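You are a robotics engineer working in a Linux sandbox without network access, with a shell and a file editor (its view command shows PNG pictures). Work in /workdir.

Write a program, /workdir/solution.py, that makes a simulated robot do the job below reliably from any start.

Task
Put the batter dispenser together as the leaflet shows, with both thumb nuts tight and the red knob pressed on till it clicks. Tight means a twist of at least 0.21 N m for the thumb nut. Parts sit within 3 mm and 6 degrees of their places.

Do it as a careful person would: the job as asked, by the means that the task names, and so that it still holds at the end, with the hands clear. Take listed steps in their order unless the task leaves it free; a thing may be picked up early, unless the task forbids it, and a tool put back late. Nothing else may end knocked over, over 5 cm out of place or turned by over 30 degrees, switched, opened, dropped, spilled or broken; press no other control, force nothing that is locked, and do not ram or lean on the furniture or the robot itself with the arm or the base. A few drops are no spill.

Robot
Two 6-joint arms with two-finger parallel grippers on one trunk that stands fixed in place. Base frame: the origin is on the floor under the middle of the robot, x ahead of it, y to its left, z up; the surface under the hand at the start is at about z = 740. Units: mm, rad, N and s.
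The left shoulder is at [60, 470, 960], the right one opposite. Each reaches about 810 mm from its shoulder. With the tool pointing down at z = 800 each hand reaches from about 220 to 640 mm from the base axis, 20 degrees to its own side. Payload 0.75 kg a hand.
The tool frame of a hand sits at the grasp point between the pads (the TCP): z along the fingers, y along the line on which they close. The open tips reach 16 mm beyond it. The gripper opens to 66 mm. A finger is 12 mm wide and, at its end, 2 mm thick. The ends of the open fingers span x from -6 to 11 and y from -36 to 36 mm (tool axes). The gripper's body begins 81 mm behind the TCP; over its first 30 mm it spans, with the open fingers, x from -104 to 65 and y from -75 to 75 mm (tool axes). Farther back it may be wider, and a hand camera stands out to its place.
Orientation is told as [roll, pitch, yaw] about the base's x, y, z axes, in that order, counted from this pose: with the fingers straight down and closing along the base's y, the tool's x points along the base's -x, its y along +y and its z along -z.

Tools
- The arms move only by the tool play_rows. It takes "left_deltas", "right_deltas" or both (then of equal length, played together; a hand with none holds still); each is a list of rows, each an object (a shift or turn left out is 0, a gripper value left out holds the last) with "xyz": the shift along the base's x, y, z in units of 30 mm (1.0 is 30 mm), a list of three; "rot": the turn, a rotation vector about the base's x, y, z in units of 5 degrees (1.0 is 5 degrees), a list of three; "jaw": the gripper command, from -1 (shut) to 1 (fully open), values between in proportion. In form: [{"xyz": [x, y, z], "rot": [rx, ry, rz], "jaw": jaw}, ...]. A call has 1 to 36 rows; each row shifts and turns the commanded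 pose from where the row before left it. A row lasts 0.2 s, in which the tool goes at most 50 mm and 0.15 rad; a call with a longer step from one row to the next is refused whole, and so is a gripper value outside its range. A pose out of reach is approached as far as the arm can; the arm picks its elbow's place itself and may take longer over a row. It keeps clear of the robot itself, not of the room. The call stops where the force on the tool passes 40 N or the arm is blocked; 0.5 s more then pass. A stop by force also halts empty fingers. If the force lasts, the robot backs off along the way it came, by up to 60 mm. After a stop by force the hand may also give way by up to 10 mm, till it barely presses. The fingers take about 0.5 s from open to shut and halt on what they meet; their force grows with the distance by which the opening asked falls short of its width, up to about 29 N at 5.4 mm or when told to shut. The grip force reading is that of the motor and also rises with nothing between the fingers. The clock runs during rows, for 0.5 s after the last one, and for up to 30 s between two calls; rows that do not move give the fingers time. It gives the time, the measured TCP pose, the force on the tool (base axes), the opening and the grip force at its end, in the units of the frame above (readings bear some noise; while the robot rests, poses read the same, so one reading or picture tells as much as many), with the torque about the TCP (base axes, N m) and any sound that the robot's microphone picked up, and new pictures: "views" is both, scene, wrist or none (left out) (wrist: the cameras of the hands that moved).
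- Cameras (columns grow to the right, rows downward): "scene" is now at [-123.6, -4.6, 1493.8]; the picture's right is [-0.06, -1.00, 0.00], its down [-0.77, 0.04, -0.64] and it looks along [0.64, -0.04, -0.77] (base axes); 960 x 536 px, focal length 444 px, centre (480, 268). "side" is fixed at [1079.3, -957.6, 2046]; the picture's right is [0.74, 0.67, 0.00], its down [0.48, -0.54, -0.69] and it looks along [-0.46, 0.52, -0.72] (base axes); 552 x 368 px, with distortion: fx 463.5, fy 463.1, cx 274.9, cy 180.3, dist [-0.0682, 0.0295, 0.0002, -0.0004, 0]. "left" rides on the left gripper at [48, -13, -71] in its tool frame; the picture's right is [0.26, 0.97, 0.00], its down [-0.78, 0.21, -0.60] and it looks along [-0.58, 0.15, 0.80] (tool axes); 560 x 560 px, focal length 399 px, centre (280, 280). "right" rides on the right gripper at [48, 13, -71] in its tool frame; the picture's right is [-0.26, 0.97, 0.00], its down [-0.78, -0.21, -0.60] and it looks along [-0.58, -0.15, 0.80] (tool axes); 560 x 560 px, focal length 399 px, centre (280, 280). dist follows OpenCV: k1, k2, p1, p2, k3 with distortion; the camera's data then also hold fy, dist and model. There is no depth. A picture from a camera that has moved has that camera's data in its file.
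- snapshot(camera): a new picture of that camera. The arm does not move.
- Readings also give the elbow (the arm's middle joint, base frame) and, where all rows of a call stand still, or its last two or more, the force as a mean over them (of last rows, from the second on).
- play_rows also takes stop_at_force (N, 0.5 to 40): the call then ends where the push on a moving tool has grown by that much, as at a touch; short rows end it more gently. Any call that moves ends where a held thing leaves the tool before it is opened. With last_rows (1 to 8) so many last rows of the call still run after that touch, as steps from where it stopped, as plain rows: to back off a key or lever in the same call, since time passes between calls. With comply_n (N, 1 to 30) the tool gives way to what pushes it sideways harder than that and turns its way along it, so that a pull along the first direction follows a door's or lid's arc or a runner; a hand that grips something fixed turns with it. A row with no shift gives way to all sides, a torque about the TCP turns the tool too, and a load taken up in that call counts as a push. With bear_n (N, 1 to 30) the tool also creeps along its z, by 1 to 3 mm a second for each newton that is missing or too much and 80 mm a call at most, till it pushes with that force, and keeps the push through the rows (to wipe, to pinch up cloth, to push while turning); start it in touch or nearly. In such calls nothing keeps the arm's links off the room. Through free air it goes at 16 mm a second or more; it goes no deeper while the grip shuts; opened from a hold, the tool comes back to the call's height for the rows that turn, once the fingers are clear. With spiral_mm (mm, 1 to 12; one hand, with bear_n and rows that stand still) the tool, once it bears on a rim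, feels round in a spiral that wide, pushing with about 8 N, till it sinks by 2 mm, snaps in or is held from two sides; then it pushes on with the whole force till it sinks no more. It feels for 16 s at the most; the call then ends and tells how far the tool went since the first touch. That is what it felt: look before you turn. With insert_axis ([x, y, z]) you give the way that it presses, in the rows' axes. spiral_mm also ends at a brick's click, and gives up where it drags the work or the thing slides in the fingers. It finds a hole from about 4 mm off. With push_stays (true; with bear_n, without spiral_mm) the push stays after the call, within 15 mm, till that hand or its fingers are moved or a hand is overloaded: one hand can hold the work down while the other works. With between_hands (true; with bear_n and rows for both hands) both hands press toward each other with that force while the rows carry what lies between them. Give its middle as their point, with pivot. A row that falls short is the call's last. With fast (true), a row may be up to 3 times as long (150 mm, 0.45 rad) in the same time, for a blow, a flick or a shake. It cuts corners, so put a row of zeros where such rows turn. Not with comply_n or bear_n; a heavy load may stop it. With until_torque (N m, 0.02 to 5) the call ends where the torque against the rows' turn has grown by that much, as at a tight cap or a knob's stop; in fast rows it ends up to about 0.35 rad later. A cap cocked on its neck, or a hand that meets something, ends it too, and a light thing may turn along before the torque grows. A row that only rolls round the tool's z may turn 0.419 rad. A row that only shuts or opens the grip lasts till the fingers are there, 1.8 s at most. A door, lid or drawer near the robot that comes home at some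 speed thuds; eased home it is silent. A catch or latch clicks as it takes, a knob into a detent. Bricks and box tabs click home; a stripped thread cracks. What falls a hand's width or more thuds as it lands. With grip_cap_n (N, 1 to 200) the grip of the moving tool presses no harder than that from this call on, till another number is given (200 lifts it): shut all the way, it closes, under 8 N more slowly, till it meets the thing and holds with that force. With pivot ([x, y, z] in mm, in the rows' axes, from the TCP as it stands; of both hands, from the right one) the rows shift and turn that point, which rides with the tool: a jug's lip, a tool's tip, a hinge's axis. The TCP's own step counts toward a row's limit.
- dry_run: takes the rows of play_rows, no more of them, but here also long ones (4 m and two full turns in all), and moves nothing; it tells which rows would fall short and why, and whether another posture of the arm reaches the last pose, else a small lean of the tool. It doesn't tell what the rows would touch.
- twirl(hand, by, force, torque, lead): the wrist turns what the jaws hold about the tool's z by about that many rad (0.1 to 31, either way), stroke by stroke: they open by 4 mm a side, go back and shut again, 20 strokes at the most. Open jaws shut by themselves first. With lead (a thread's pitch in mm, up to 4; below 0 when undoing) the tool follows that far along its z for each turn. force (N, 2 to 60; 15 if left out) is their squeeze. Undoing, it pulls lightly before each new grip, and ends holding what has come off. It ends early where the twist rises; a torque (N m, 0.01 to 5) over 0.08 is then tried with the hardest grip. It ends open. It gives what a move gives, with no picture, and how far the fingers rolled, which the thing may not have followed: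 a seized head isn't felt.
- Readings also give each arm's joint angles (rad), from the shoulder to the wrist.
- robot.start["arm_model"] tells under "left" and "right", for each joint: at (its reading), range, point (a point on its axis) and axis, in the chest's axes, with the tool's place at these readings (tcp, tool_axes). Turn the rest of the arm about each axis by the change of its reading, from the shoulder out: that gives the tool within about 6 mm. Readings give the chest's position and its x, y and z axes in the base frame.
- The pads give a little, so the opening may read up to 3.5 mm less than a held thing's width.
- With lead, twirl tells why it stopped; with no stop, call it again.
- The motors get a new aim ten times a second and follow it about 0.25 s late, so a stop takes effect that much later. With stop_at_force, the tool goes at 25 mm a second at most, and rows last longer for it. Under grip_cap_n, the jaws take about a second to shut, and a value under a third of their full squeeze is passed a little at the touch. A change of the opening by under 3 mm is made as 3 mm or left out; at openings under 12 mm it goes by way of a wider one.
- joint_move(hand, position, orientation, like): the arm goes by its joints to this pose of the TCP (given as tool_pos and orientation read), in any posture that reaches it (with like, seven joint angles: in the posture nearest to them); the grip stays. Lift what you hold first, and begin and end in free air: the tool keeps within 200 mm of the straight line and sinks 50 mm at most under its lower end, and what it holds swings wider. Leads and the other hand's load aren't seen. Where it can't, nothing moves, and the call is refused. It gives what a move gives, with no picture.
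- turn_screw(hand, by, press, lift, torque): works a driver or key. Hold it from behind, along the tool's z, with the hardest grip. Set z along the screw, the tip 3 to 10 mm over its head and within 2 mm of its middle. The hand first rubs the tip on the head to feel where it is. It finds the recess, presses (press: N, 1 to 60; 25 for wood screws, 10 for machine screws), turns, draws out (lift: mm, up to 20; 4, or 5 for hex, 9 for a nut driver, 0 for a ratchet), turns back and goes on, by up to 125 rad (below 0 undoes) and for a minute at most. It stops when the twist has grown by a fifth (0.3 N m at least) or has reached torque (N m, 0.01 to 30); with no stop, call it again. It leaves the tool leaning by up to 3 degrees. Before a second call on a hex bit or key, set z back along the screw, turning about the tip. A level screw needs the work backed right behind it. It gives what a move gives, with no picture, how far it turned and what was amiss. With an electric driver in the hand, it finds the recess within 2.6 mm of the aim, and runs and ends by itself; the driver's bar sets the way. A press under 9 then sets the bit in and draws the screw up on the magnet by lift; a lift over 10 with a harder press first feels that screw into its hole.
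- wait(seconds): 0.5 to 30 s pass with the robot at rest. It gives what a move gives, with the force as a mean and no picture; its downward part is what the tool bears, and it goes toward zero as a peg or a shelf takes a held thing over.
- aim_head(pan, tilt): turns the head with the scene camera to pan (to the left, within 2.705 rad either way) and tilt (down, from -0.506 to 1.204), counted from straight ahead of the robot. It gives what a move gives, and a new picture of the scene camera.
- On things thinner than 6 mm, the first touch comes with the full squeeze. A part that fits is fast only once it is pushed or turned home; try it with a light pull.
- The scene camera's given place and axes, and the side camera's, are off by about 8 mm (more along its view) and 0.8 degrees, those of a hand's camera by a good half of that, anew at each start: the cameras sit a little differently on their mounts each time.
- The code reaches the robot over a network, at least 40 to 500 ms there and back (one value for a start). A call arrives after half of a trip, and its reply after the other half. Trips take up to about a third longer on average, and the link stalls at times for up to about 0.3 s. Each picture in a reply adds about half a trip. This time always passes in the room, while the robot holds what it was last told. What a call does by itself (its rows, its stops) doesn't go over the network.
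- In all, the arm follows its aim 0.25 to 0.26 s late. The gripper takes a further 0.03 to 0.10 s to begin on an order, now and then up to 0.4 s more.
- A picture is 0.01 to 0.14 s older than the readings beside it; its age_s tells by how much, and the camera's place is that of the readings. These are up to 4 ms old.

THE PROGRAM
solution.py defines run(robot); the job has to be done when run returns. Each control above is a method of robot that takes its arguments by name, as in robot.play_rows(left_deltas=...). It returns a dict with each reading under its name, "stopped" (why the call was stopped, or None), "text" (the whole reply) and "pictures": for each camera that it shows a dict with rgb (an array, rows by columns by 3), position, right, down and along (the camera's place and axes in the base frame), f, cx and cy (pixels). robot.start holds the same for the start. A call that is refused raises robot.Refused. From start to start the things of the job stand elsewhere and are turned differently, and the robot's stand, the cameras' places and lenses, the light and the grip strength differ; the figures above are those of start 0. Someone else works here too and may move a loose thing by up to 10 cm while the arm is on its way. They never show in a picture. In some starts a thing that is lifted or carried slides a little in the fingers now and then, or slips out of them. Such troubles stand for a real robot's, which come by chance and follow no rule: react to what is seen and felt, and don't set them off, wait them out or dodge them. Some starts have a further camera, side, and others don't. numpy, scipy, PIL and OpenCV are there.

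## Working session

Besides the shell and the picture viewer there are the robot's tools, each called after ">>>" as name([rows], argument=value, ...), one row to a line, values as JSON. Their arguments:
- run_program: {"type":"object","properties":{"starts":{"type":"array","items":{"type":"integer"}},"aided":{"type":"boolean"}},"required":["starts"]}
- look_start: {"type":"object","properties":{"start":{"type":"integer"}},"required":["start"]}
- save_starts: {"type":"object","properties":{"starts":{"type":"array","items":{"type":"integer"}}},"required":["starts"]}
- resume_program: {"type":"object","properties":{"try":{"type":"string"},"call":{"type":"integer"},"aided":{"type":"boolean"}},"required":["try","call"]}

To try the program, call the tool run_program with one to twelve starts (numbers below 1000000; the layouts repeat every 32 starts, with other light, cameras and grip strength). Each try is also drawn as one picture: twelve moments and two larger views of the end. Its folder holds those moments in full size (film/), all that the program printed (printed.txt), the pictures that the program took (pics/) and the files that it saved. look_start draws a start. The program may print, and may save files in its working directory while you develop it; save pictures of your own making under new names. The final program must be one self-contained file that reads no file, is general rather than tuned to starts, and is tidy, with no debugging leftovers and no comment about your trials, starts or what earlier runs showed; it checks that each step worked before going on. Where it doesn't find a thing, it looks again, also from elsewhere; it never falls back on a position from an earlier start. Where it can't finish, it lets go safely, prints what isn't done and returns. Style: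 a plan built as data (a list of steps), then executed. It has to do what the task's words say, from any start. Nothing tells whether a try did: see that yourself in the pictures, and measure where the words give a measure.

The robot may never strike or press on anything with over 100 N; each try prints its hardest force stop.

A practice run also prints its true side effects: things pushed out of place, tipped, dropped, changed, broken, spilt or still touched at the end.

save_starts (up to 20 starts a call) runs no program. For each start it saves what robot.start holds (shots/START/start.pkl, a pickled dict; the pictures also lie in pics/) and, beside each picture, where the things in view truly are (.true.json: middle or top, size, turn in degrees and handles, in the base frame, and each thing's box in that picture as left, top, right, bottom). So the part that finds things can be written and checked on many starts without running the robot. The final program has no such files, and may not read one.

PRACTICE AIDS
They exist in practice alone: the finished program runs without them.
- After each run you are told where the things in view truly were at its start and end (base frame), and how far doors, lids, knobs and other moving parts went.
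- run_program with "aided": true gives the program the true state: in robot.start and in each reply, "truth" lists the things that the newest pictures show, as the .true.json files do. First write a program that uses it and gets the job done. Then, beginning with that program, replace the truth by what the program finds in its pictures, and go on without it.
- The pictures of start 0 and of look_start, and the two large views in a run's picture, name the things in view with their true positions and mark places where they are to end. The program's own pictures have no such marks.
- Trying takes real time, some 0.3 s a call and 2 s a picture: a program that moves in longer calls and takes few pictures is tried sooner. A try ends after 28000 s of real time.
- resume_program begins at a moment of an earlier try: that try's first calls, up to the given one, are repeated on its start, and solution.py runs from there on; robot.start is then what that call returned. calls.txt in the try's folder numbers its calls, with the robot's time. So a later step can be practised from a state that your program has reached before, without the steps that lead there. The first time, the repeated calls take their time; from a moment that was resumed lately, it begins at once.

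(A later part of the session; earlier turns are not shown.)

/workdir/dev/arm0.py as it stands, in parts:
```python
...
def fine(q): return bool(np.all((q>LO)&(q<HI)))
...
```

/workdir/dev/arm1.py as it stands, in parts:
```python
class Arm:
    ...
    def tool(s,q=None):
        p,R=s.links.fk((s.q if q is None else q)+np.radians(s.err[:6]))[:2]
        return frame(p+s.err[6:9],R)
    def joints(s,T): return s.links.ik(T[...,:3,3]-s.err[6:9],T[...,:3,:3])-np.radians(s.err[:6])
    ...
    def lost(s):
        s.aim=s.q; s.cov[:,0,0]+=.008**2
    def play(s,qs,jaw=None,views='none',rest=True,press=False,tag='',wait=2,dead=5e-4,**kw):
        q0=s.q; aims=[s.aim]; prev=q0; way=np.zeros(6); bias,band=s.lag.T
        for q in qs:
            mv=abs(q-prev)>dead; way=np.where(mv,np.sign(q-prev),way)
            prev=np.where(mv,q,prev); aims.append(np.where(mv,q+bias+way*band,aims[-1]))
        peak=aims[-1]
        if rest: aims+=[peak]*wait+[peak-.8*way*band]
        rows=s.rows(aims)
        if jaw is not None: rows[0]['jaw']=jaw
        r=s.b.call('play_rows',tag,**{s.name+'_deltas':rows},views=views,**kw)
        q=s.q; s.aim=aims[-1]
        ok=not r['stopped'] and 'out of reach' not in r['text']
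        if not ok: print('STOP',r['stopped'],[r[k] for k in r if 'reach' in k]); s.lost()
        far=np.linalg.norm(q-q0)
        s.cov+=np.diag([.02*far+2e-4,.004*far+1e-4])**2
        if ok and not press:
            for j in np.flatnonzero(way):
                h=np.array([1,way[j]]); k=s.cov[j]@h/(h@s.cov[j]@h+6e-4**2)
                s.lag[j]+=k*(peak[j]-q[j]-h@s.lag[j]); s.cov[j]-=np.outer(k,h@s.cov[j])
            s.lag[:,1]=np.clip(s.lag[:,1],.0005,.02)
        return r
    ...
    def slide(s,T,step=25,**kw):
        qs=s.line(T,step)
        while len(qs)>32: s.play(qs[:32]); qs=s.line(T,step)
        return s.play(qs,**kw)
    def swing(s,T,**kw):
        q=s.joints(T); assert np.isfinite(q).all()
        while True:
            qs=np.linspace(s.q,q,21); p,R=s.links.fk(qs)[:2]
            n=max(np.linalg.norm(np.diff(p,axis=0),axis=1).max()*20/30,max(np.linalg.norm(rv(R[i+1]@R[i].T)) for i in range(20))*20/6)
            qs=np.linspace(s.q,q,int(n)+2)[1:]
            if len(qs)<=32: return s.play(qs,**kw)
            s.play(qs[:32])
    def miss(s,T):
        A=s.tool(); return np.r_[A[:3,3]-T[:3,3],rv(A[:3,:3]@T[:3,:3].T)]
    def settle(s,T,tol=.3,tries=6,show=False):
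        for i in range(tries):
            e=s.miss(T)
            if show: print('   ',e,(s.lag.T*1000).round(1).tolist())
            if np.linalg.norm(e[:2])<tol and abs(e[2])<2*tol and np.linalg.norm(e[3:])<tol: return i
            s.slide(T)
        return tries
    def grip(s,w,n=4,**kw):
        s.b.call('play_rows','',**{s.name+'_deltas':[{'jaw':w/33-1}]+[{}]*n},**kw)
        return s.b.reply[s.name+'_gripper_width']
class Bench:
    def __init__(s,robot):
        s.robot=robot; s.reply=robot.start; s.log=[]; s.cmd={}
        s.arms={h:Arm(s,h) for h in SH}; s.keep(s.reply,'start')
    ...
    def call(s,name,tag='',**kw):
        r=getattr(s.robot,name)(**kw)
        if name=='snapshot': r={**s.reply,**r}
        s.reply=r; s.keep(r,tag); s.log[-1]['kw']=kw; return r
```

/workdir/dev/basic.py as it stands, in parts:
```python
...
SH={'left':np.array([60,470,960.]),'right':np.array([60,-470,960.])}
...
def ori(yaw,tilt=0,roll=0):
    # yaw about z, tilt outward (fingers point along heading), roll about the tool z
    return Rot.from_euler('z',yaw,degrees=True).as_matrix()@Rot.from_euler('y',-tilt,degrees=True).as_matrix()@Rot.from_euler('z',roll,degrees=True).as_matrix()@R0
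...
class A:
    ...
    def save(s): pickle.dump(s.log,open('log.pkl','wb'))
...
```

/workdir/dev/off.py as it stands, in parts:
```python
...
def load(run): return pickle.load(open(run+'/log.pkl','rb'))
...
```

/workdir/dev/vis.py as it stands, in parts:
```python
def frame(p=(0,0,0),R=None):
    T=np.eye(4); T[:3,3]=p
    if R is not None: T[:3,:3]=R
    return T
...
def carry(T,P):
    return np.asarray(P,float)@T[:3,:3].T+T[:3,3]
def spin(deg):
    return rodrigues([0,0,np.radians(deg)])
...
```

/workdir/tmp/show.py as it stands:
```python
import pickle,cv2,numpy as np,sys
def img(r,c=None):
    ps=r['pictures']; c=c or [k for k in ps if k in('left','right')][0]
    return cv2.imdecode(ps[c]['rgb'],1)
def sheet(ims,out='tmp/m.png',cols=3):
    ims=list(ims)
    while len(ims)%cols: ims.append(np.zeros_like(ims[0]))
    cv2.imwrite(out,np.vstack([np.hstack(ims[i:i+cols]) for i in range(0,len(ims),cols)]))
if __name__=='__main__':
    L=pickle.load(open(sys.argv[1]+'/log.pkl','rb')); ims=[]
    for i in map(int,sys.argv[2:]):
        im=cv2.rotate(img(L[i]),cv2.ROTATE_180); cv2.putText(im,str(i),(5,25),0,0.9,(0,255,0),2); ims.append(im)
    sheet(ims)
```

```bash
cd /workdir && python3 - <<'E'
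import pickle,numpy as np,json
np.set_printoptions(suppress=True,precision=3,linewidth=200)
L=pickle.load(open('runs/009_start1/log.pkl','rb'))
print(L[0]['arm_model']['right']); print([k for k in L[0]])
pickle.dump(L[0]['arm_model'],open('tmp/arm_model.pkl','wb'))
L=pickle.load(open('runs/005_start1/log.pkl','rb'))
print([(i,r['tag']) for i,r in enumerate(L) if r['pictures']])
E
cat dev/e2.py | head -70
```

```text
{'at': [0.24609, 0.17139, 0.0, 1.39661, 0.00087, 1.58947, 0.2433], 'range': [[-3.05433, 3.05433], [-1.81514, 1.22173], [0.0, 0.0], [0.03491, 3.10669], [-3.05433, 3.05433], [-1.8326, 2.19911], [-3.05433, 3.05433]], 'point': [[60.0, -470.0, -48.0], [60.0, -470.0, 0.0], [60.0, -470.0, 0.0], [166.5, -443.2, 285.4], [360.5, -394.5, 286.0], [457.5, -370.1, 286.3], [455.8, -370.4, 181.6]], 'axis': [[0.0, 0.0, 1.0], [-0.2437, 0.9699, 0.0], [0.0, 0.0, 0.0], [-0.2437, 0.9699, 0.0], [0.9699, 0.2437, 0.0028], [-0.2437, 0.9699, 0.0009], [-0.0157, -0.003, -0.9999]], 'slides': [False, False, False, False, False, False, False], 'tcp': [454.4, -370.7, 86.6], 'tool_axes': [[-0.9999, -0.0021, 0.0149], [-0.0022, 1.0, -0.003], [-0.0149, -0.003, -0.9999]]}
['stopped', 'text', 'time', 'left_tool_pos', 'left_orientation', 'left_force', 'left_wrist_torque', 'left_gripper_width', 'left_finger_force', 'left_joint angles', 'left_elbow', 'right_tool_pos', 'right_orientation', 'right_force', 'right_wrist_torque', 'right_gripper_width', 'right_finger_force', 'right_joint angles', 'right_elbow', 'chest position', 'chest axes', 'arm_model', 'tag', 'cmd', 'pictures']
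[(0, 'start'), (2, 'board'), (3, 'board'), (4, 'board'), (5, 'posttop'), (6, 'posttop'), (7, 'posts'), (8, 'rod'), (10, 'rod'), (12, 'knob'), (13, 'knob'), (14, 'nut'), (15, 'nut'), (16, 'bar'), (17, 'bar'), (18, 'bar'), (19, 'bar'), (20, 'bar'), (22, 'base'), (23, 'base'), (24, 'base'), (25, 'base'), (26, 'base'), (27, 'socket'), (28, 'socket'), (29, 'socket'), (32, 'funnel'), (33, 'funnel'), (34, 'funnel'), (35, 'ear'), (37, 'funnel'), (38, 'funnel'), (40, 'cup'), (42, 'base'), (43, 'base'), (44, 'base')]
CAM={'left':np.array([48,-13,-71.]),'right':np.array([48,13,-71.])}
def viewpose(h,T,d,yaw,tilt,off=24):
    R=ori(yaw,tilt)
    s=1 if h=='left' else -1
    v=np.array([-np.sin(np.radians(off))*0.966,s*np.sin(np.radians(off))*0.257,np.cos(np.radians(off))])
    return np.array(T,float)-R@(CAM[h]+d*v),R
def run(robot):
    a=A(robot)
    K={h:Kin(robot.start,h) for h in SH}
    def ok(h,p,R):
        q=np.array(a.r[h+'_joint angles'])[JOINTS]
        p0,Ra=a.cmd[h]; w=logrot(R@Ra.T)
        for t in np.linspace(0,1,8)[1:]:
            q=K[h].ik(p0+t*(p-p0),rodrigues(w*t)@Ra,q)
            if q is None or (q<K[h].lim[:,0]+.03).any() or (q>K[h].lim[:,1]-.03).any() or q[2]<0.35: return False
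        return True
    def see(h,name,T,d,yaw,tilt,**k):
        p,R=viewpose(h,T,d,yaw,tilt,**k)
        if not ok(h,p,R): print('skip',name,p); return
        a.go(h,p,R,views='wrist',tag=name,pause=2,quiet=True); print(len(a.log)-1,name,p,a.r['stopped'])
    def mv(h,p,R): a.go(h,p,R,quiet=True)
    mv('left',[300,300,1020],ori(-30))
    h='right'
    for yaw in(0,30,60): see(h,'board',[470,-230,780],340,yaw,0)
    see(h,'posttop',[530,-270,895],150,20,0)
    see(h,'posttop',[530,-270,895],140,20,20,off=30)
    see(h,'posts',[530,-230,850],230,20,20,off=30)
    see(h,'rod',[435,-270,840],200,20,10,off=30)
    mv(h,[300,-290,980],ori(10,10))
    see(h,'rod',[435,-270,815],190,10,30,off=30)
    mv(h,[280,-200,900],ori(30,0))
    see(h,'knob',[254,-176,755],140,30,0)
    see(h,'knob',[254,-176,755],140,30,25,off=30)
    see(h,'nut',[255,-57,750],140,50,0)
    see(h,'nut',[255,-57,750],140,50,25,off=30)
    see(h,'bar',[311,-28,754],240,50,0)
    see(h,'bar',[311,-28,754],220,0,0)
    see(h,'bar',[311,-103,754],140,10,0)
    see(h,'bar',[311,-28,754],140,10,0)
    see(h,'bar',[311,-28,754],200,50,25)
    mv(h,[330,-100,920],ori(40,0))
    see(h,'base',[423,-20,759],260,45,0)
    see(h,'base',[423,-20,759],260,0,0)
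    see(h,'base',[423,-20,759],260,80,0)
    see(h,'base',[423,-20,759],200,60,0)
    see(h,'base',[423,-20,759],240,50,25)
    see(h,'socket',[425,-95,778],140,60,0)
    see(h,'socket',[425,-95,778],140,30,0,off=12)
    see(h,'socket',[425,-95,778],140,30,20)
    mv(h,[330,-140,960],ori(20,0))
    mv(h,[330,-330,1000],ori(20,0))
    h='left'
    see(h,'funnel',[505,185,830],280,-30,0)
    see(h,'funnel',[505,185,830],280,0,0,off=14)
    see(h,'funnel',[505,185,830],200,-30,-5,off=12)
    see(h,'ear',[505,260,850],150,-20,0)
    mv(h,[330,220,980],ori(-10,20))
    see(h,'funnel',[505,185,810],230,-5,35,off=30)
    see(h,'funnel',[505,185,800],230,-25,45,off=30)
    mv(h,[300,280,940],ori(-30,0))
    see(h,'cup',[309,282,758],170,-30,0)
    see(h,'cup',[309,282,758],170,-30,25,off=30)
    see(h,'nut',[335,147,756],140,-40,0)
    mv(h,[330,100,920],ori(-40,0))
    see(h,'base',[423,-20,759],260,-45,0)
    see(h,'base',[423,-20,759],260,-20,10)
    see(h,'base',[423,-20,759],260,-80,0)
    a.save()
```

```bash
cd /workdir && python3 tmp/show.py runs/005_start1 6 10 13 15 29 37
```

```text
(no output)
```

View /workdir/tmp/m.png

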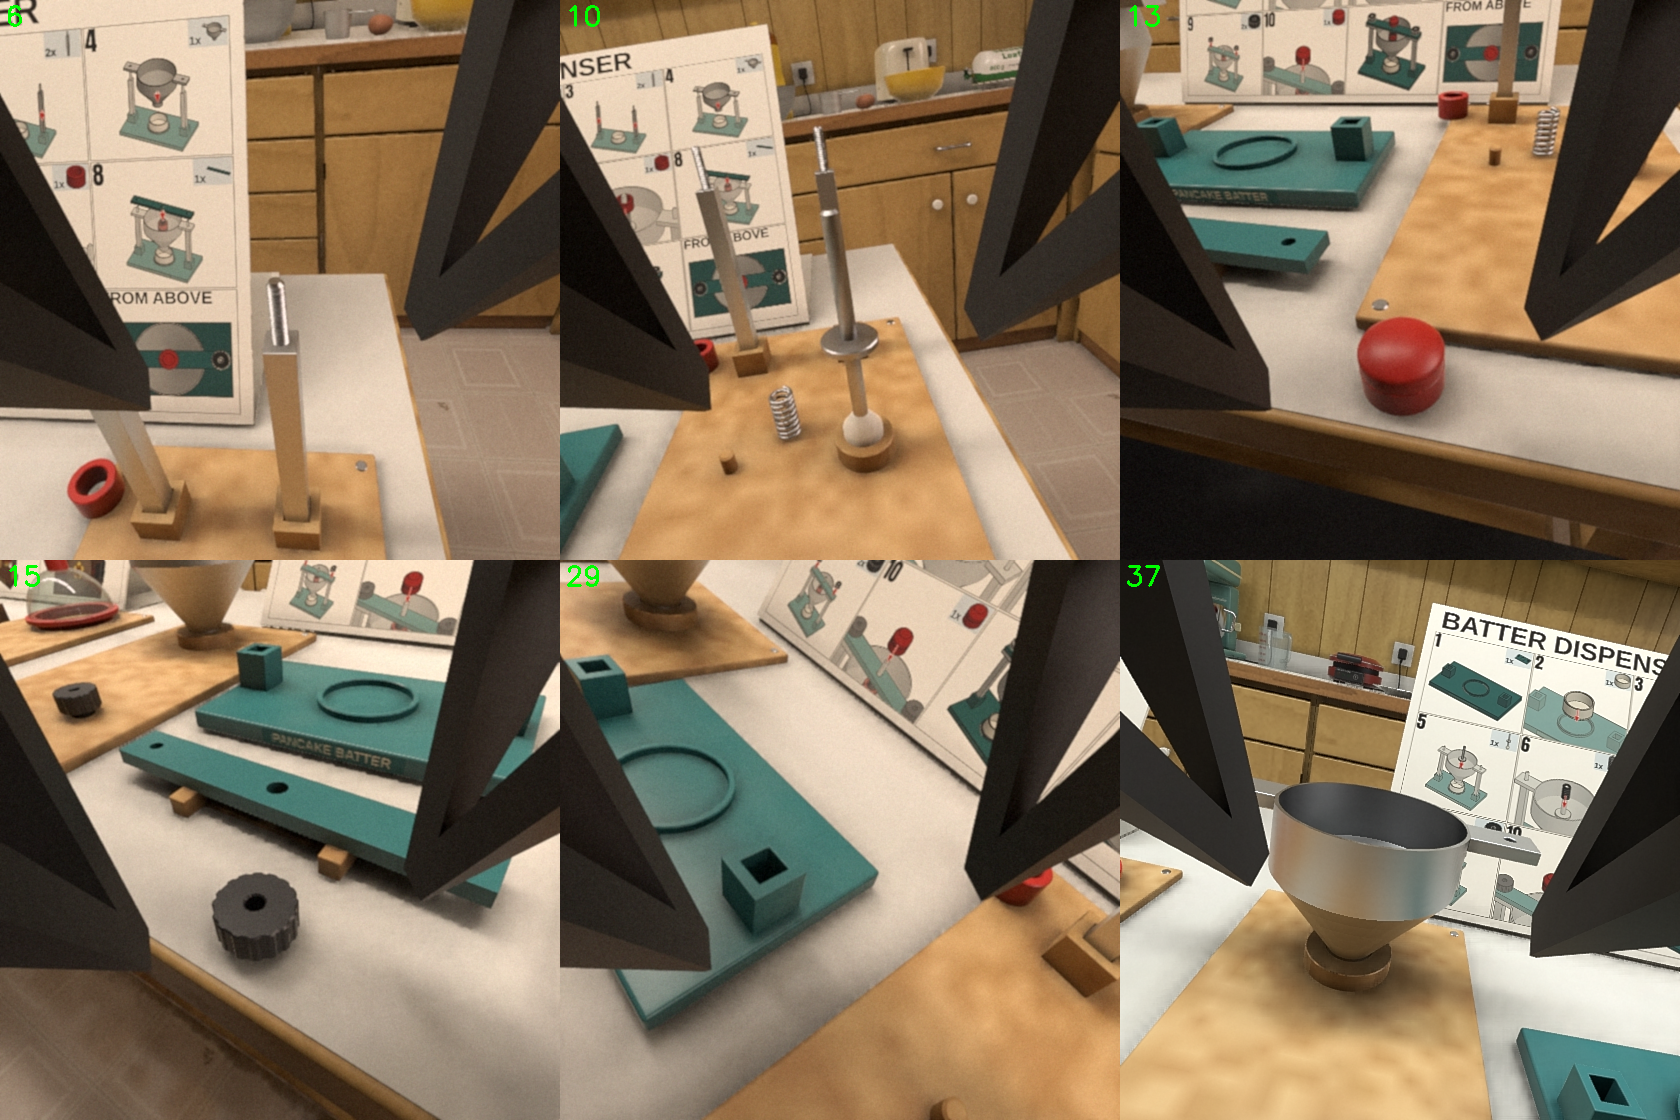

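```bash
cd /workdir && python3 - <<'E'
import re
s=open('dev/arm1.py').read()
s=s.replace("6e-4**2","1.5e-3**2").replace("dead=5e-4","dead=8e-4").replace("def settle(s,T,tol=.3,tries=6,show=False):","def settle(s,T,tol=.6,tries=6,show=False):")
s=s.replace("s.robot=robot; s.reply=robot.start; s.log=[]; s.cmd={}","s.robot=robot; s.reply=dict(robot.start); s.log=[]; s.cmd={}\n        s.reply.setdefault('arm_model',pickle.load(open('/workdir/tmp/arm_model.pkl','rb')))")
open('dev/arm1.py','w').write(s)
E
cat > dev/x0.py <<'E'
ERR={1:{'left':[0.51,-0.25,-0.2,-1.95,-3.5,3.04,-10.39,0.49,0.02],'right':[0.21,0.2,0.11,-1.03,-0.8,1.58,-1.9,1.66,0.87]},
     22:{'left':[-0.24,0.26,0.29,0.86,0.29,0.23,3.47,-0.87,0.57],'right':[0.19,-0.05,0.49,-1.03,-0.77,-1.28,-0.73,2.31,0.7]}}
def setup(robot,n=1):
    b=Bench(robot)
    for h in SH: b.arms[h].err[:9]=ERR[n][h]
    return b,b.arms['left'],b.arms['right']
def up(T,d): return frame([0,0,d])@T
def tell(b,*names,cam='scene',tag=''):
    r=b.call('snapshot',tag,camera=cam)
    for t in r.get('truth',[]):
        if any(n in t['name'] for n in names): print('   T',t['name'],t['centre'],t['yaw'],t['tilt'],t['foot_top_z'],{k:v for k,v in t.items() if k not in('name','centre','yaw','tilt','foot_top_z','size')})
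def info(a,T=None,label=''):
    r=a.b.reply; h=a.name
    extra={k:v for k,v in r.items() if not k.startswith(('left_','right_','chest','head')) and k not in('text','pictures','truth','time','arm_model') and v is not None and 'allow a turn' not in k}
    print(len(a.b.log)-1,label,a.tool()[:3,3] if T is None else a.miss(T),'F',r[h+'_force'],'M',r[h+'_wrist_torque'],'w',r[h+'_gripper_width'],r[h+'_finger_force'],extra)
def pick(a,T,w=66,lift=60,high=60,**kw):
    a.swing(up(T,high),jaw=w/33-1); a.settle(up(T,high),tol=1.5,tries=2); a.slide(up(T,8),step=12); a.slide(T); a.settle(T,tries=4); info(a,T,'at')
    a.grip(0,**kw); info(a,T,'shut'); G=a.tool()
    a.slide(up(G,25),step=4); info(a,up(G,25),'out'); a.slide(up(G,lift),step=15)
    return G
def still(a,n=1,**kw):
    r=a.b.call('play_rows',**{a.name+'_deltas':[{}]*n},**kw); a.lost(); return r
E
cat > dev/e6.py <<'E'
def run(robot):
    b,L,R=setup(robot)
    B=frame([423.3,-20.35,740],spin(-87.53))
    try:
        L.swing(frame([300,280,960],ori(-40,15)))
        G=pick(L,frame([309,282,766],ori(-40,15)),lift=120,grip_cap_n=12); tell(b,'drip')
        T=frame([423.3,-20.35,740+14+20],ori(-53,15))
        L.swing(up(T,70)); L.slide(up(T,12),step=12); L.settle(up(T,12)); tell(b,'drip',cam='left')
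        L.slide(up(T,2),step=3); info(L,T,'cup'); L.grip(66); L.slide(up(T,100)); tell(b,'drip','base',cam='left')
        L.swing(frame([330,200,960],ori(-45,15)))
        R.swing(frame([440,-200,990],ori(0,20)))
        G=pick(R,frame([530,-195,748+100],ori(0,20)),w=40,high=90,lift=110); tell(b,'post',cam='right')
        S=carry(B,[78,0,38]); T=frame(S+[0,0,100],ori(2.47,20))
        R.swing(up(T,70)); R.slide(up(T,4),step=12); R.settle(up(T,4)); info(R,T,'over'); tell(b,'post',cam='right')
        L.swing(frame([370,10,830],ori(-55,35))); tell(b,'post',cam='left')
        print('calls',len(b.log)-1)
    finally: b.save()
E
cat > mk.sh <<'E'
cat dev/basic.py dev/kin.py dev/vis.py dev/arm0.py dev/arm1.py dev/x0.py $1 > solution.py
E
sh mk.sh dev/e6.py
```

```text
(no output)
```

>>> run_program(starts=[1], aided=true)

```text
start 1: the program ran to its end; ended at 83 s after 48 calls; force stops 0; side effects: batter post0 is still touched; picture: runs/010_start1/film.png
truly, at the start (base frame, mm): dispenser base middle [423.0, -20.0, 759.0], turned -88.0 degrees; drip catcher middle [309.0, 282.0, 758.0], turned 113.0 degrees; square post middle [530.0, -195.0, 829.0], turned -90.0 degrees; square post middle [530.0, -270.0, 829.0], turned -90.0 degrees; batter funnel middle [505.0, 185.0, 800.0], turned -90.0 degrees; valve rod middle [435.0, -270.0, 815.0], turned -90.0 degrees; coil spring middle [456.0, -226.0, 763.0], turned -14.0 degrees; portion ring middle [540.0, -151.0, 757.0], turned -80.0 degrees; bridge bar middle [311.0, -28.0, 754.0], turned -92.0 degrees; thumb nut middle [255.0, -57.0, 748.0], turned -75.0 degrees; thumb nut middle [335.0, 147.0, 756.0], turned 78.0 degrees; lift knob middle [254.0, -176.0, 751.0], turned 4.0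 degrees
truly, at the end (base frame, mm): dispenser base middle [423.0, -20.0, 759.0], turned -88.0 degrees; drip catcher middle [421.0, -23.0, 770.0], turned 100.0 degrees; square post middle [428.0, -98.0, 863.0], turned -87.0 degrees; square post middle [530.0, -270.0, 829.0], turned -90.0 degrees; batter funnel middle [505.0, 185.0, 800.0], turned -90.0 degrees; valve rod middle [435.0, -270.0, 815.0], turned -90.0 degrees; coil spring middle [456.0, -226.0, 763.0], turned -14.0 degrees; portion ring middle [540.0, -151.0, 757.0], turned -80.0 degrees; bridge bar middle [311.0, -28.0, 754.0], turned -92.0 degrees; thumb nut middle [255.0, -57.0, 748.0], turned -75.0 degrees; thumb nut middle [335.0, 147.0, 756.0], turned 78.0 degrees; lift knob middle [254.0, -176.0, 751.0], turned 4.0 degrees; batter dispenser leaflet middle [691.0, -25.0, 873.0], turned -90.0 degrees; number ball middle [315.0, 365.0, 762.0], turned -90.0 degrees; number ball middle [370.0, 392.0, 762.0], turned -90.0 degrees; number ball middle [315.0, 420.0, 762.0], turned -90.0 degrees
7 at [-0.15  0.17  0.83 -0.02  0.06 -0.36] F [-3.7, 4.9, 11.2] M [-0.07, 0.5, -0.25] w 65.8 0.1 {}
8 shut [ 0.62 -1.86  1.16 -0.39 -0.31  0.43] F [-2.9, 2.4, 4.7] M [0.04, 0.12, 0.05] w 53.0 11.8 {}
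9 out [ 1.57  0.9  -0.9   0.19 -0.15  1.37] F [0.2, -1.6, -3.5] M [0.06, 0.01, -0.06] w 53.0 11.9 {}
   T drip catcher [312.0, 281.0, 878.0] 113.0 12 [859.0, 897.0] {}
   T drip catcher [420.0, -20.0, 776.0] 100.0 12 [757.0, 796.0] {}
21 cup [-0.83 -1.2   5.12 -0.15  0.09  0.14] F [-7.4, 9.6, 2.3] M [-0.15, -0.17, -0.02] w 52.8 11.1 {}
   T dispenser base [423.0, -20.0, 759.0] -88.0 0 [740.0, 778.0] {}
   T drip catcher [421.0, -23.0, 770.0] 100.0 7 [753.0, 787.0] {}
33 at [-0.43  0.18 -0.75 -0.22 -0.16  0.18] F [-4.5, -2.9, -1.1] M [0.05, -0.15, 0.06] w 40.0 0.1 {}
34 shut [-0.33  0.48 -0.55 -0.11 -0.15  0.1 ] F [-4.1, -2.7, -0.4] M [0.06, -0.11, 0.05] w 11.0 24.5 {}
35 out [ 1.58  0.08 -3.49 -0.31  0.14  0.01] F [3.4, 3.1, -1.6] M [-0.14, 0.16, 0.0] w 11.0 25.1 {}
   T square post [531.0, -193.0, 940.0] -89.0 0 [858.0, 1022.0] {}
   T square post [530.0, -270.0, 829.0] -90.0 0 [748.0, 911.0] {}
45 over [ 0.63 -0.27  3.97 -0.09  0.04 -0.03] F [0.2, -1.0, -1.1] M [0.22, -0.13, 0.04] w 11.0 25.1 {}
   T square post [427.0, -99.0, 864.0] -87.0 0 [782.0, 945.0] {}
   T square post [530.0, -270.0, 829.0] -90.0 0 [748.0, 911.0] {}
   T square post [428.0, -98.0, 863.0] -87.0 0 [782.0, 945.0] {}
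   T square post [530.0, -270.0, 829.0] -90.0 0 [748.0, 911.0] {}
calls 48
```

```bash
cd /workdir && python3 tmp/show.py runs/010_start1 20 25 36 46 48 2>&1 | tail -1; python3 - <<'E'
import pickle
L=pickle.load(open('/workdir/runs/010_start1/log.pkl','rb'))
print([(i,list(r['pictures'])) for i,r in enumerate(L) if r['pictures']])
E
sed -i 's/^    L=pickle.load(open(sys.argv\[1\]+.\/log.pkl.,.rb.)); ims=\[\]/    L=pickle.load(open(sys.argv[1]+"\/log.pkl","rb")); ims=[]\n    if len(sys.argv)<3: sys.argv+=[i for i,r in enumerate(L) if i and any(c in r["pictures"] for c in("left","right"))][-6:]/' tmp/show.py; python3 tmp/show.py runs/010_start1
```

```text
IndexError: list index out of range
[(0, ['scene', 'right', 'left', 'side']), (11, ['scene']), (20, ['left']), (24, ['left']), (37, ['right']), (46, ['right']), (48, ['left'])]
```

View /workdir/tmp/m.png

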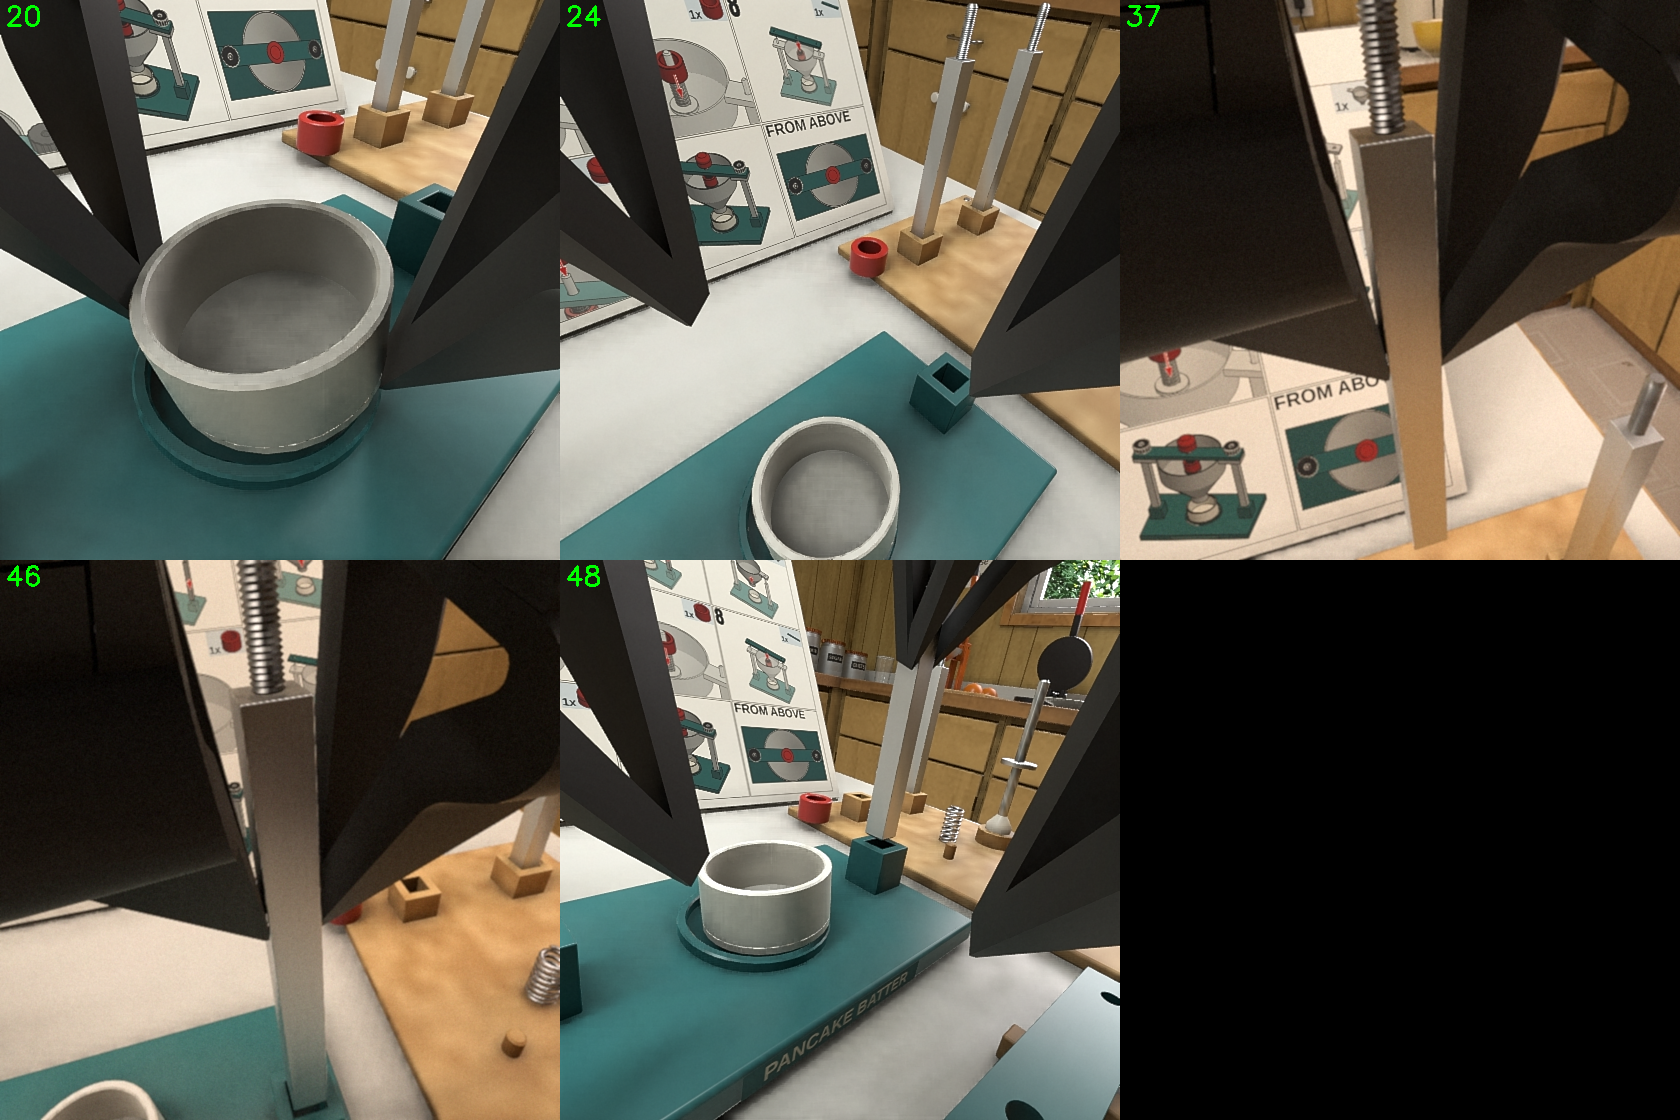

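```bash
cd /workdir && cat > dev/e7.py <<'E'
def run(robot):
    b,L,R=setup(robot)
    B=frame([423.3,-20.35,740],spin(-87.53))
    try:
        S=carry(B,[78,0,38]); T=frame(S+[0,0,100],ori(2.47,20))
        for d in([0,0],[1,0],[0,1],[-1,0],[0,-1],[2,0],[0,-2]):
            U=frame(d+[0])@T
            R.slide(up(U,8),step=6); R.slide(up(U,3)); R.settle(up(U,3),tol=.5); info(R,T,f'over {d}')
            R.slide(up(U,-5),step=1.5,press=True); info(R,T,'down')
        tell(b,'post','base',cam='left')
        for d in([2,1.5],):
            U=frame(d+[0])@T
            R.slide(up(U,8),step=6); R.slide(up(U,3)); R.settle(up(U,2),tol=.5); info(R,T,f'over {d}')
            r=still(R,2,bear_n=8,spiral_mm=4,insert_axis=[0,0,-1]); info(R,T,'spiral'); print(r['text'][:600])
            tell(b,'post','base',cam='left')
    finally: b.save()
E
sh mk.sh dev/e7.py
```

```text
(no output)
```

>>> resume_program(try="010_start1", call=48, aided=true)

```text
start 1: the program ran to its end; ended at 173 s after 48 calls; force stops 0; side effects: batter post0 is still touched; picture: runs/011_start1/film.png
truly, at the start (base frame, mm): dispenser base middle [423.0, -20.0, 759.0], turned -88.0 degrees; drip catcher middle [309.0, 282.0, 758.0], turned 113.0 degrees; square post middle [530.0, -195.0, 829.0], turned -90.0 degrees; square post middle [530.0, -270.0, 829.0], turned -90.0 degrees; batter funnel middle [505.0, 185.0, 800.0], turned -90.0 degrees; valve rod middle [435.0, -270.0, 815.0], turned -90.0 degrees; coil spring middle [456.0, -226.0, 763.0], turned -14.0 degrees; portion ring middle [540.0, -151.0, 757.0], turned -80.0 degrees; bridge bar middle [311.0, -28.0, 754.0], turned -92.0 degrees; thumb nut middle [255.0, -57.0, 748.0], turned -75.0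 degrees; thumb nut middle [335.0, 147.0, 756.0], turned 78.0 degrees; lift knob middle [254.0, -176.0, 751.0], turned 4.0 degrees
truly, at the end (base frame, mm): dispenser base middle [423.0, -20.0, 759.0], turned -87.0 degrees; drip catcher middle [421.0, -23.0, 770.0], turned 100.0 degrees; square post middle [430.0, -94.0, 860.0], turned -85.0 degrees; square post middle [530.0, -270.0, 829.0], turned -90.0 degrees; batter funnel middle [505.0, 185.0, 800.0], turned -90.0 degrees; valve rod middle [435.0, -270.0, 815.0], turned -90.0 degrees; coil spring middle [456.0, -226.0, 763.0], turned -14.0 degrees; portion ring middle [540.0, -151.0, 757.0], turned -80.0 degrees; bridge bar middle [311.0, -28.0, 754.0], turned -92.0 degrees; thumb nut middle [255.0, -57.0, 748.0], turned -75.0 degrees; thumb nut middle [335.0, 147.0, 756.0], turned 78.0 degrees; lift knob middle [254.0, -176.0, 751.0], turned 4.0 degrees; batter dispenser leaflet middle [691.0, -25.0, 873.0], turned -90.0 degrees; number ball middle [315.0, 365.0, 762.0], turned -90.0 degrees; number ball middle [370.0, 392.0, 762.0], turned -90.0 degrees; number ball middle [315.0, 420.0, 762.0], turned -90.0 degrees
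.0, -1.6] M [0.11, 0.02, -0.03] w 11.0 25.0 {}
15 down [ 0.66  0.07 -3.63  0.04 -0.11  0.03] F [3.1, 4.7, 1.1] M [-0.32, 0.18, -0.09] w 11.0 25.0 {}
18 over [0, 1] [ 0.01  0.85  3.37  0.14 -0.11  0.16] F [-3.3, -2.0, -2.1] M [0.2, -0.09, 0.03] w 11.0 25.1 {}
19 down [ 0.05 -0.44 -5.54  0.04  0.06 -0.31] F [-2.4, -5.2, -2.8] M [0.16, -0.28, 0.05] w 11.0 25.3 {}
23 over [-1, 0] [-0.9   0.46  2.88  0.15 -0.11  0.17] F [-2.0, -1.8, -2.8] M [0.09, -0.09, 0.07] w 11.0 25.2 {}
24 down [-0.75  0.98 -0.52  0.33 -0.32  0.12] F [-3.0, -2.7, 0.4] M [0.12, -0.04, 0.02] w 11.0 25.1 {}
29 over [0, -1] [-0.38 -0.96  3.47  0.14  0.   -0.07] F [3.2, 4.4, -2.6] M [-0.1, -0.02, -0.03] w 11.0 25.2 {}
30 down [-0.15 -0.93 -3.33  0.21 -0.1  -0.03] F [-3.0, -2.9, -1.9] M [0.28, -0.24, 0.08] w 11.0 25.1 {}
33 over [2, 0] [ 2.31 -0.06  2.87  0.2  -0.11 -0.05] F [-0.7, -1.8, -2.2] M [0.17, -0.17, 0.08] w 11.0 24.5 {}
34 down [ 2.28  0.66 -0.33  0.21 -0.22  0.08] F [-3.0, -1.7, 1.0] M [0.02, 0.06, 0.0] w 11.0 24.9 {}
36 over [0, -2] [ 0.11 -2.16  2.37  0.02  0.05  0.3 ] F [-1.5, -1.9, -1.8] M [-0.02, -0.07, 0.03] w 11.0 24.8 {}
37 down [-0.03 -1.44 -0.63  0.31 -0.09 -0.11] F [-2.9, -3.2, 0.1] M [0.15, -0.17, 0.08] w 11.0 24.9 {}
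   T dispenser base [423.0, -20.0, 759.0] -87.0 0 [740.0, 778.0] {}
   T square post [427.0, -100.0, 859.0] -87.0 1 [778.0, 941.0] {}
   T square post [530.0, -270.0, 829.0] -90.0 0 [748.0, 911.0] {}
46 over [2, 1.5] [ 2.61  1.54  1.76  0.08 -0.06  0.03] F [5.4, 6.9, -1.6] M [-0.13, 0.02, 0.02] w 11.0 25.1 {}
47 spiral [ 3.45  4.3  -4.26  1.74 -1.97  1.35] F [5.5, 7.3, 11.0] M [-0.16, 0.06, -0.13] w 11.0 24.9 {'the right tool went since the first touch': [-0.6, -0.1, -3.8]}
time: 172.7
left_tool_pos: [362.3, 18.8, 811.5]
left_orientation: [-0.019, -0.531, -0.946]
left_force: [0.6, -0.1, 0.7]
left_mean force: [0.08, -0.23, -0.15]
left_wrist_torque: [-0.01, 0.01, 0.02]
left_gripper_width: 65.8
left_finger_force: 0.1
left_joint angles: [0.979, 0.579, 0.0, 1.698, 0.009, 0.333, 0.021]
left_elbow: [179.0, 292.1, 1179.1]
right_tool_pos: [430.5, -97.4, 873.9]
right_orientation: [0.024, -0.37, 0.068]
right_force: [5.5, 7.3, 11.0]
right_mean force: [0.88, 0.94, 9.63]
right_wrist_torque: [-0.16, 0.06, -0.13]
right_gripper_width: 11.0
right_finger_force: 24.9
right_joint ang
   T dispenser base [423.0, -20.0, 759.0] -87.0 0 [740.0, 778.0] {}
   T square post [430.0, -94.0, 860.0] -85.0 2 [778.0, 941.0] {}
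   T square post [530.0, -270.0, 829.0] -90.0 0 [748.0, 911.0] {}
```

```bash
cd /workdir && head -8 runs/011_start1/printed.txt | cut -c1-200; tail -3 runs/011_start1/calls.txt; python3 - <<'E'
import pickle
L=pickle.load(open('/workdir/runs/011_start1/log.pkl','rb'))
print(L[47]['text'][600:])
E
python3 tmp/show.py runs/011_start1
```

```text
5 over [0, 0] [ 0.12 -0.06  3.87  0.03 -0.01  0.06] F [1.9, 3.0, -1.2] M [-0.15, 0.06, -0.02] w 11.0 25.4 {}
6 down [ 0.94  1.19 -0.41  0.55 -0.48  0.2 ] F [-0.7, -1.8, 2.6] M [0.04, 0.05, 0.02] w 11.0 25.4 {}
14 over [1, 0] [ 1.63 -0.96  3.27 -0.03 -0.01 -0.24] F [1.8, 2.0, -1.6] M [0.11, 0.02, -0.03] w 11.0 25.0 {}
15 down [ 0.66  0.07 -3.63  0.04 -0.11  0.03] F [3.1, 4.7, 1.1] M [-0.32, 0.18, -0.09] w 11.0 25.0 {}
18 over [0, 1] [ 0.01  0.85  3.37  0.14 -0.11  0.16] F [-3.3, -2.0, -2.1] M [0.2, -0.09, 0.03] w 11.0 25.1 {}
19 down [ 0.05 -0.44 -5.54  0.04  0.06 -0.31] F [-2.4, -5.2, -2.8] M [0.16, -0.28, 0.05] w 11.0 25.3 {}
23 over [-1, 0] [-0.9   0.46  2.88  0.15 -0.11  0.17] F [-2.0, -1.8, -2.8] M [0.09, -0.09, 0.07] w 11.0 25.2 {}
24 down [-0.75  0.98 -0.52  0.33 -0.32  0.12] F [-3.0, -2.7, 0.4] M [0.12, -0.04, 0.02] w 11.0 25.1 {}
94 154.9 s play_rows
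95 172.7 s play_rows
96 172.8 s snapshot
les: [0.881, 0.517, 0.0, 1.506, -0.328, 0.869, 0.99]
right_elbow: [187.0, -316.0, 1191.0]
right joints allow a turn about the tool's z of: [1.92, -4.014]
the right tool went since the first touch: [-0.6, -0.1, -3.8]
chest position: [-0.0, -0.0, 960.1]
chest axes: [[1.0, 0.0, 0.0002], [0.0, 1.0, -0.0001], [-0.0002, 0.0001, 1.0]]
```

View /workdir/tmp/m.png

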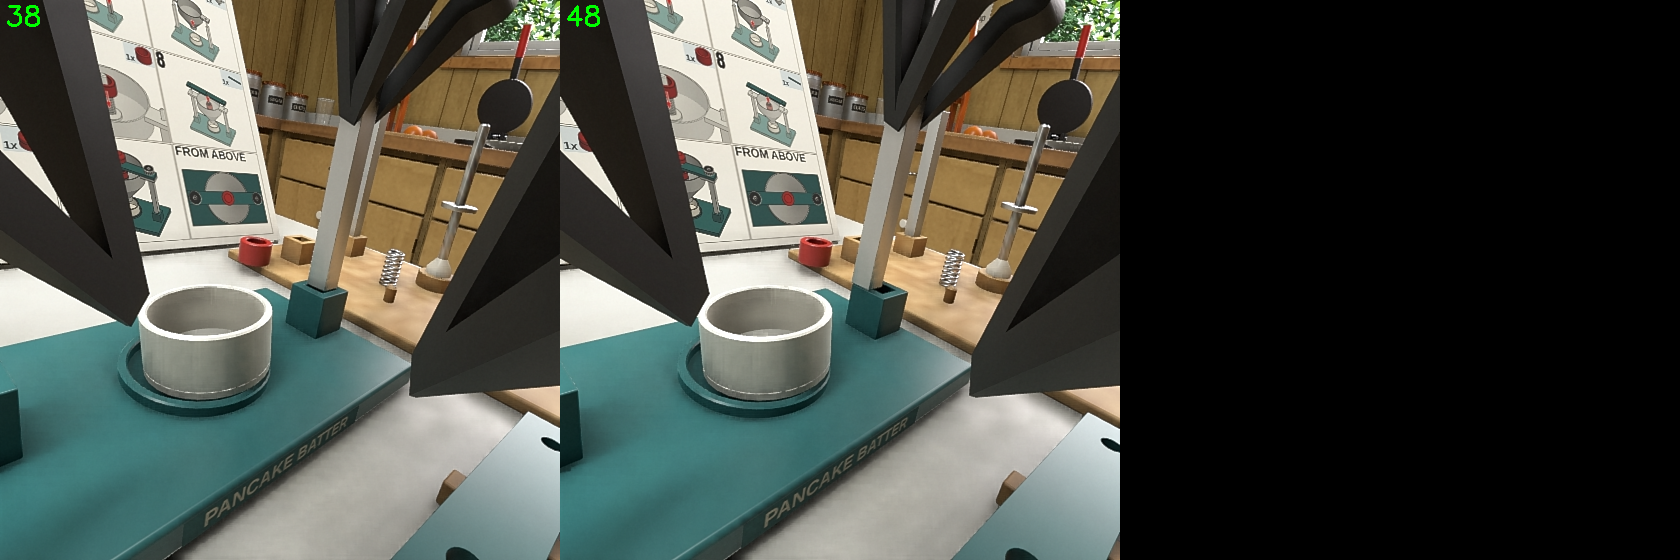

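```bash
cd /workdir && cat >> dev/x0.py <<'E'
from scipy.ndimage import gaussian_filter, uniform_filter
def seek(a,T,point=(0,0,0),sig=1.,catch=.6,depth=5,tries=25,verbose=True):
    g=np.arange(-6,6.01,.2); X,Y=np.meshgrid(g,g,indexing='ij'); P=np.exp(-.5*(X*X+Y*Y)/sig**2)+.02*np.exp(-.5*(X*X+Y*Y)/(2.5*sig)**2)
    p0=carry(T,point)
    for n in range(tries):
        i=np.unravel_index(gaussian_filter(P,3).argmax(),P.shape); U=frame([X[i],Y[i],0])@T
        a.slide(up(U,5),step=6); a.slide(up(U,2)); a.settle(up(U,2),tol=.6,tries=3)
        a.slide(up(U,-depth),step=1.5,press=True); e=carry(a.tool(),point)-p0
        if verbose: print('  peck',np.array([X[i],Y[i]]),e,a.b.reply[a.name+'_force'])
        if e[2]<-2.5: return frame([e[0],e[1],0])@T
        P*=1-.9*np.exp(-(((X-e[0])**2+(Y-e[1])**2)/catch**2)**2*.7)
def sink(a,T,d,step=2):
    U=up(T,-d); a.slide(U,step=step,press=True); info(a,U,'sunk')
E
cat > dev/e8.py <<'E'
def run(robot):
    b,L,R=setup(robot)
    B=frame([423.3,-20.35,740],spin(-87.53))
    try:
        S=carry(B,[78,0,38]); T=frame(S+[0,0,100],ori(2.47,20))
        U=seek(R,T); sink(R,U,20); tell(b,'post','base',cam='left'); sink(R,U,30); tell(b,'post','base',cam='left')
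        R.grip(40); R.slide(up(R.tool(),100)); tell(b,'post','base',cam='left')
        L.swing(frame([330,250,960],ori(-45,15)))
        R.swing(frame([440,-260,1000],ori(0,30)))
        G=pick(R,frame([530,-270,748+100],ori(90,35)),w=40,high=100,lift=110) if fine(R.joints(frame([530,-270,748+100],ori(90,35)))) else None
        print(R.joints(frame([530,-270,748+100],ori(90,35))))
        S=carry(B,[-78,0,38]); T=frame(S+[0,0,100],ori(92.47,35)); print(R.joints(T))
        R.slide(up(R.tool(),70))
        R.swing(up(T,160)); R.slide(up(T,8),step=15); tell(b,'post',cam='right')
        U=seek(R,T); sink(R,U,28); 
        R.grip(40); R.slide(up(R.tool(),100)); tell(b,'post','base',cam='right')
        R.swing(frame([380,-250,1040],ori(40,10)))
        print('calls',len(b.log)-1)
    finally: b.save()
E
sh mk.sh dev/e8.py
```

```text
(no output)
```

>>> resume_program(try="010_start1", call=48, aided=true)

```text
start 1: the program ran to its end; ended at 169 s after 45 calls; force stops 0; side effects: none; picture: runs/012_start1/film.png
truly, at the start (base frame, mm): dispenser base middle [423.0, -20.0, 759.0], turned -88.0 degrees; drip catcher middle [309.0, 282.0, 758.0], turned 113.0 degrees; square post middle [530.0, -195.0, 829.0], turned -90.0 degrees; square post middle [530.0, -270.0, 829.0], turned -90.0 degrees; batter funnel middle [505.0, 185.0, 800.0], turned -90.0 degrees; valve rod middle [435.0, -270.0, 815.0], turned -90.0 degrees; coil spring middle [456.0, -226.0, 763.0], turned -14.0 degrees; portion ring middle [540.0, -151.0, 757.0], turned -80.0 degrees; bridge bar middle [311.0, -28.0, 754.0], turned -92.0 degrees; thumb nut middle [255.0, -57.0, 748.0], turned -75.0 degrees; thumb nut middle [335.0, 147.0, 756.0], turned 78.0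 degrees; lift knob middle [254.0, -176.0, 751.0], turned 4.0 degrees
truly, at the end (base frame, mm): dispenser base middle [423.0, -20.0, 759.0], turned -88.0 degrees; drip catcher middle [421.0, -24.0, 770.0], turned 103.0 degrees; square post middle [427.0, -98.0, 836.0], turned -87.0 degrees; square post middle [402.0, 87.0, 759.0], turned 92.0 degrees; batter funnel middle [505.0, 185.0, 800.0], turned -90.0 degrees; valve rod middle [435.0, -270.0, 815.0], turned -90.0 degrees; coil spring middle [456.0, -226.0, 763.0], turned -14.0 degrees; portion ring middle [540.0, -151.0, 757.0], turned -80.0 degrees; bridge bar middle [311.0, -28.0, 754.0], turned -92.0 degrees; thumb nut middle [255.0, -57.0, 748.0], turned -75.0 degrees; thumb nut middle [335.0, 147.0, 756.0], turned 78.0 degrees; lift knob middle [254.0, -176.0, 751.0], turned 4.0 degrees; number ball middle [315.0, 365.0, 762.0], turned -90.0 degrees; number ball middle [370.0, 392.0, 762.0], turned -90.0 degrees; number ball middle [315.0, 420.0, 762.0], turned -90.0 degrees; number ball middle [370.0, 447.0, 762.0], turned -90.0 degrees
  peck [0. 0.] [ 1.25  0.98 -1.12] [-3.4, -4.5, 2.4]
  peck [0. 0.] [ 0.36 -0.03 -4.03] [-3.0, -4.5, -1.7]
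13 sunk [ 0.16  0.05  1.25  0.23 -0.19 -0.1 ] F [-2.4, -2.3, -2.5] M [0.27, -0.18, 0.09] w 11.0 25.0 {}
   T dispenser base [423.0, -20.0, 759.0] -88.0 0 [740.0, 778.0] {}
   T square post [427.0, -99.0, 841.0] -87.0 1 [759.0, 923.0] {}
   T square post [530.0, -270.0, 829.0] -90.0 0 [748.0, 911.0] {}
15 sunk [ 0.58  0.4   5.86  0.38 -0.57 -0.33] F [-4.4, -4.9, 4.3] M [0.03, -0.28, 0.0] w 11.0 25.4 {}
   T dispenser base [423.0, -20.0, 759.0] -87.0 0 [740.0, 778.0] {}
   T square post [428.0, -98.0, 836.0] -87.0 1 [754.0, 917.0] {}
   T square post [530.0, -270.0, 829.0] -90.0 0 [748.0, 911.0] {}
   T dispenser base [423.0, -20.0, 759.0] -87.0 0 [740.0, 778.0] {}
   T square post [427.0, -98.0, 836.0] -87.0 0 [754.0, 917.0] {}
   T square post [530.0, -270.0, 829.0] -90.0 0 [748.0, 911.0] {}
27 at [ 0.24 -0.12  0.19  0.12 -0.02 -0.17] F [-3.0, -0.3, -1.3] M [0.05, -0.12, -0.12] w 40.0 0.0 {}
28 shut [ 0.34 -0.12  0.39  0.12 -0.02 -0.17] F [-0.7, -0.2, 0.2] M [0.08, 0.02, -0.05] w 11.0 25.0 {}
29 out [ 0.58  0.54 -1.09 -0.28 -0.11  0.05] F [2.9, 0.4, -3.2] M [0.03, -0.04, -0.04] w 11.0 25.6 {}
[ 0.17  0.62  1.5   0.74  1.04 -1.81]
[ 0.84  0.83  1.    0.55  0.93 -1.04]
   T square post [427.0, -98.0, 836.0] -87.0 0 [754.0, 917.0] {}
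   T square post [407.0, 33.0, 868.0] -87.0 2 [786.0, 950.0] {}
  peck [0. 0.] [-2.   -2.21 -8.13] [-8.2, -9.9, -1.5]
41 sunk [-1.06 -0.92  3.34  0.03  0.42 -0.41] F [-4.3, -5.3, 2.5] M [-0.09, 0.06, -0.08] w 11.0 24.9 {}
   T dispenser base [423.0, -20.0, 759.0] -88.0 0 [740.0, 778.0] {}
   T square post [427.0, -98.0, 836.0] -87.0 0 [754.0, 917.0] {}
   T square post [402.0, 87.0, 759.0] 92.0 95 [746.0, 772.0] {}
calls 45
```

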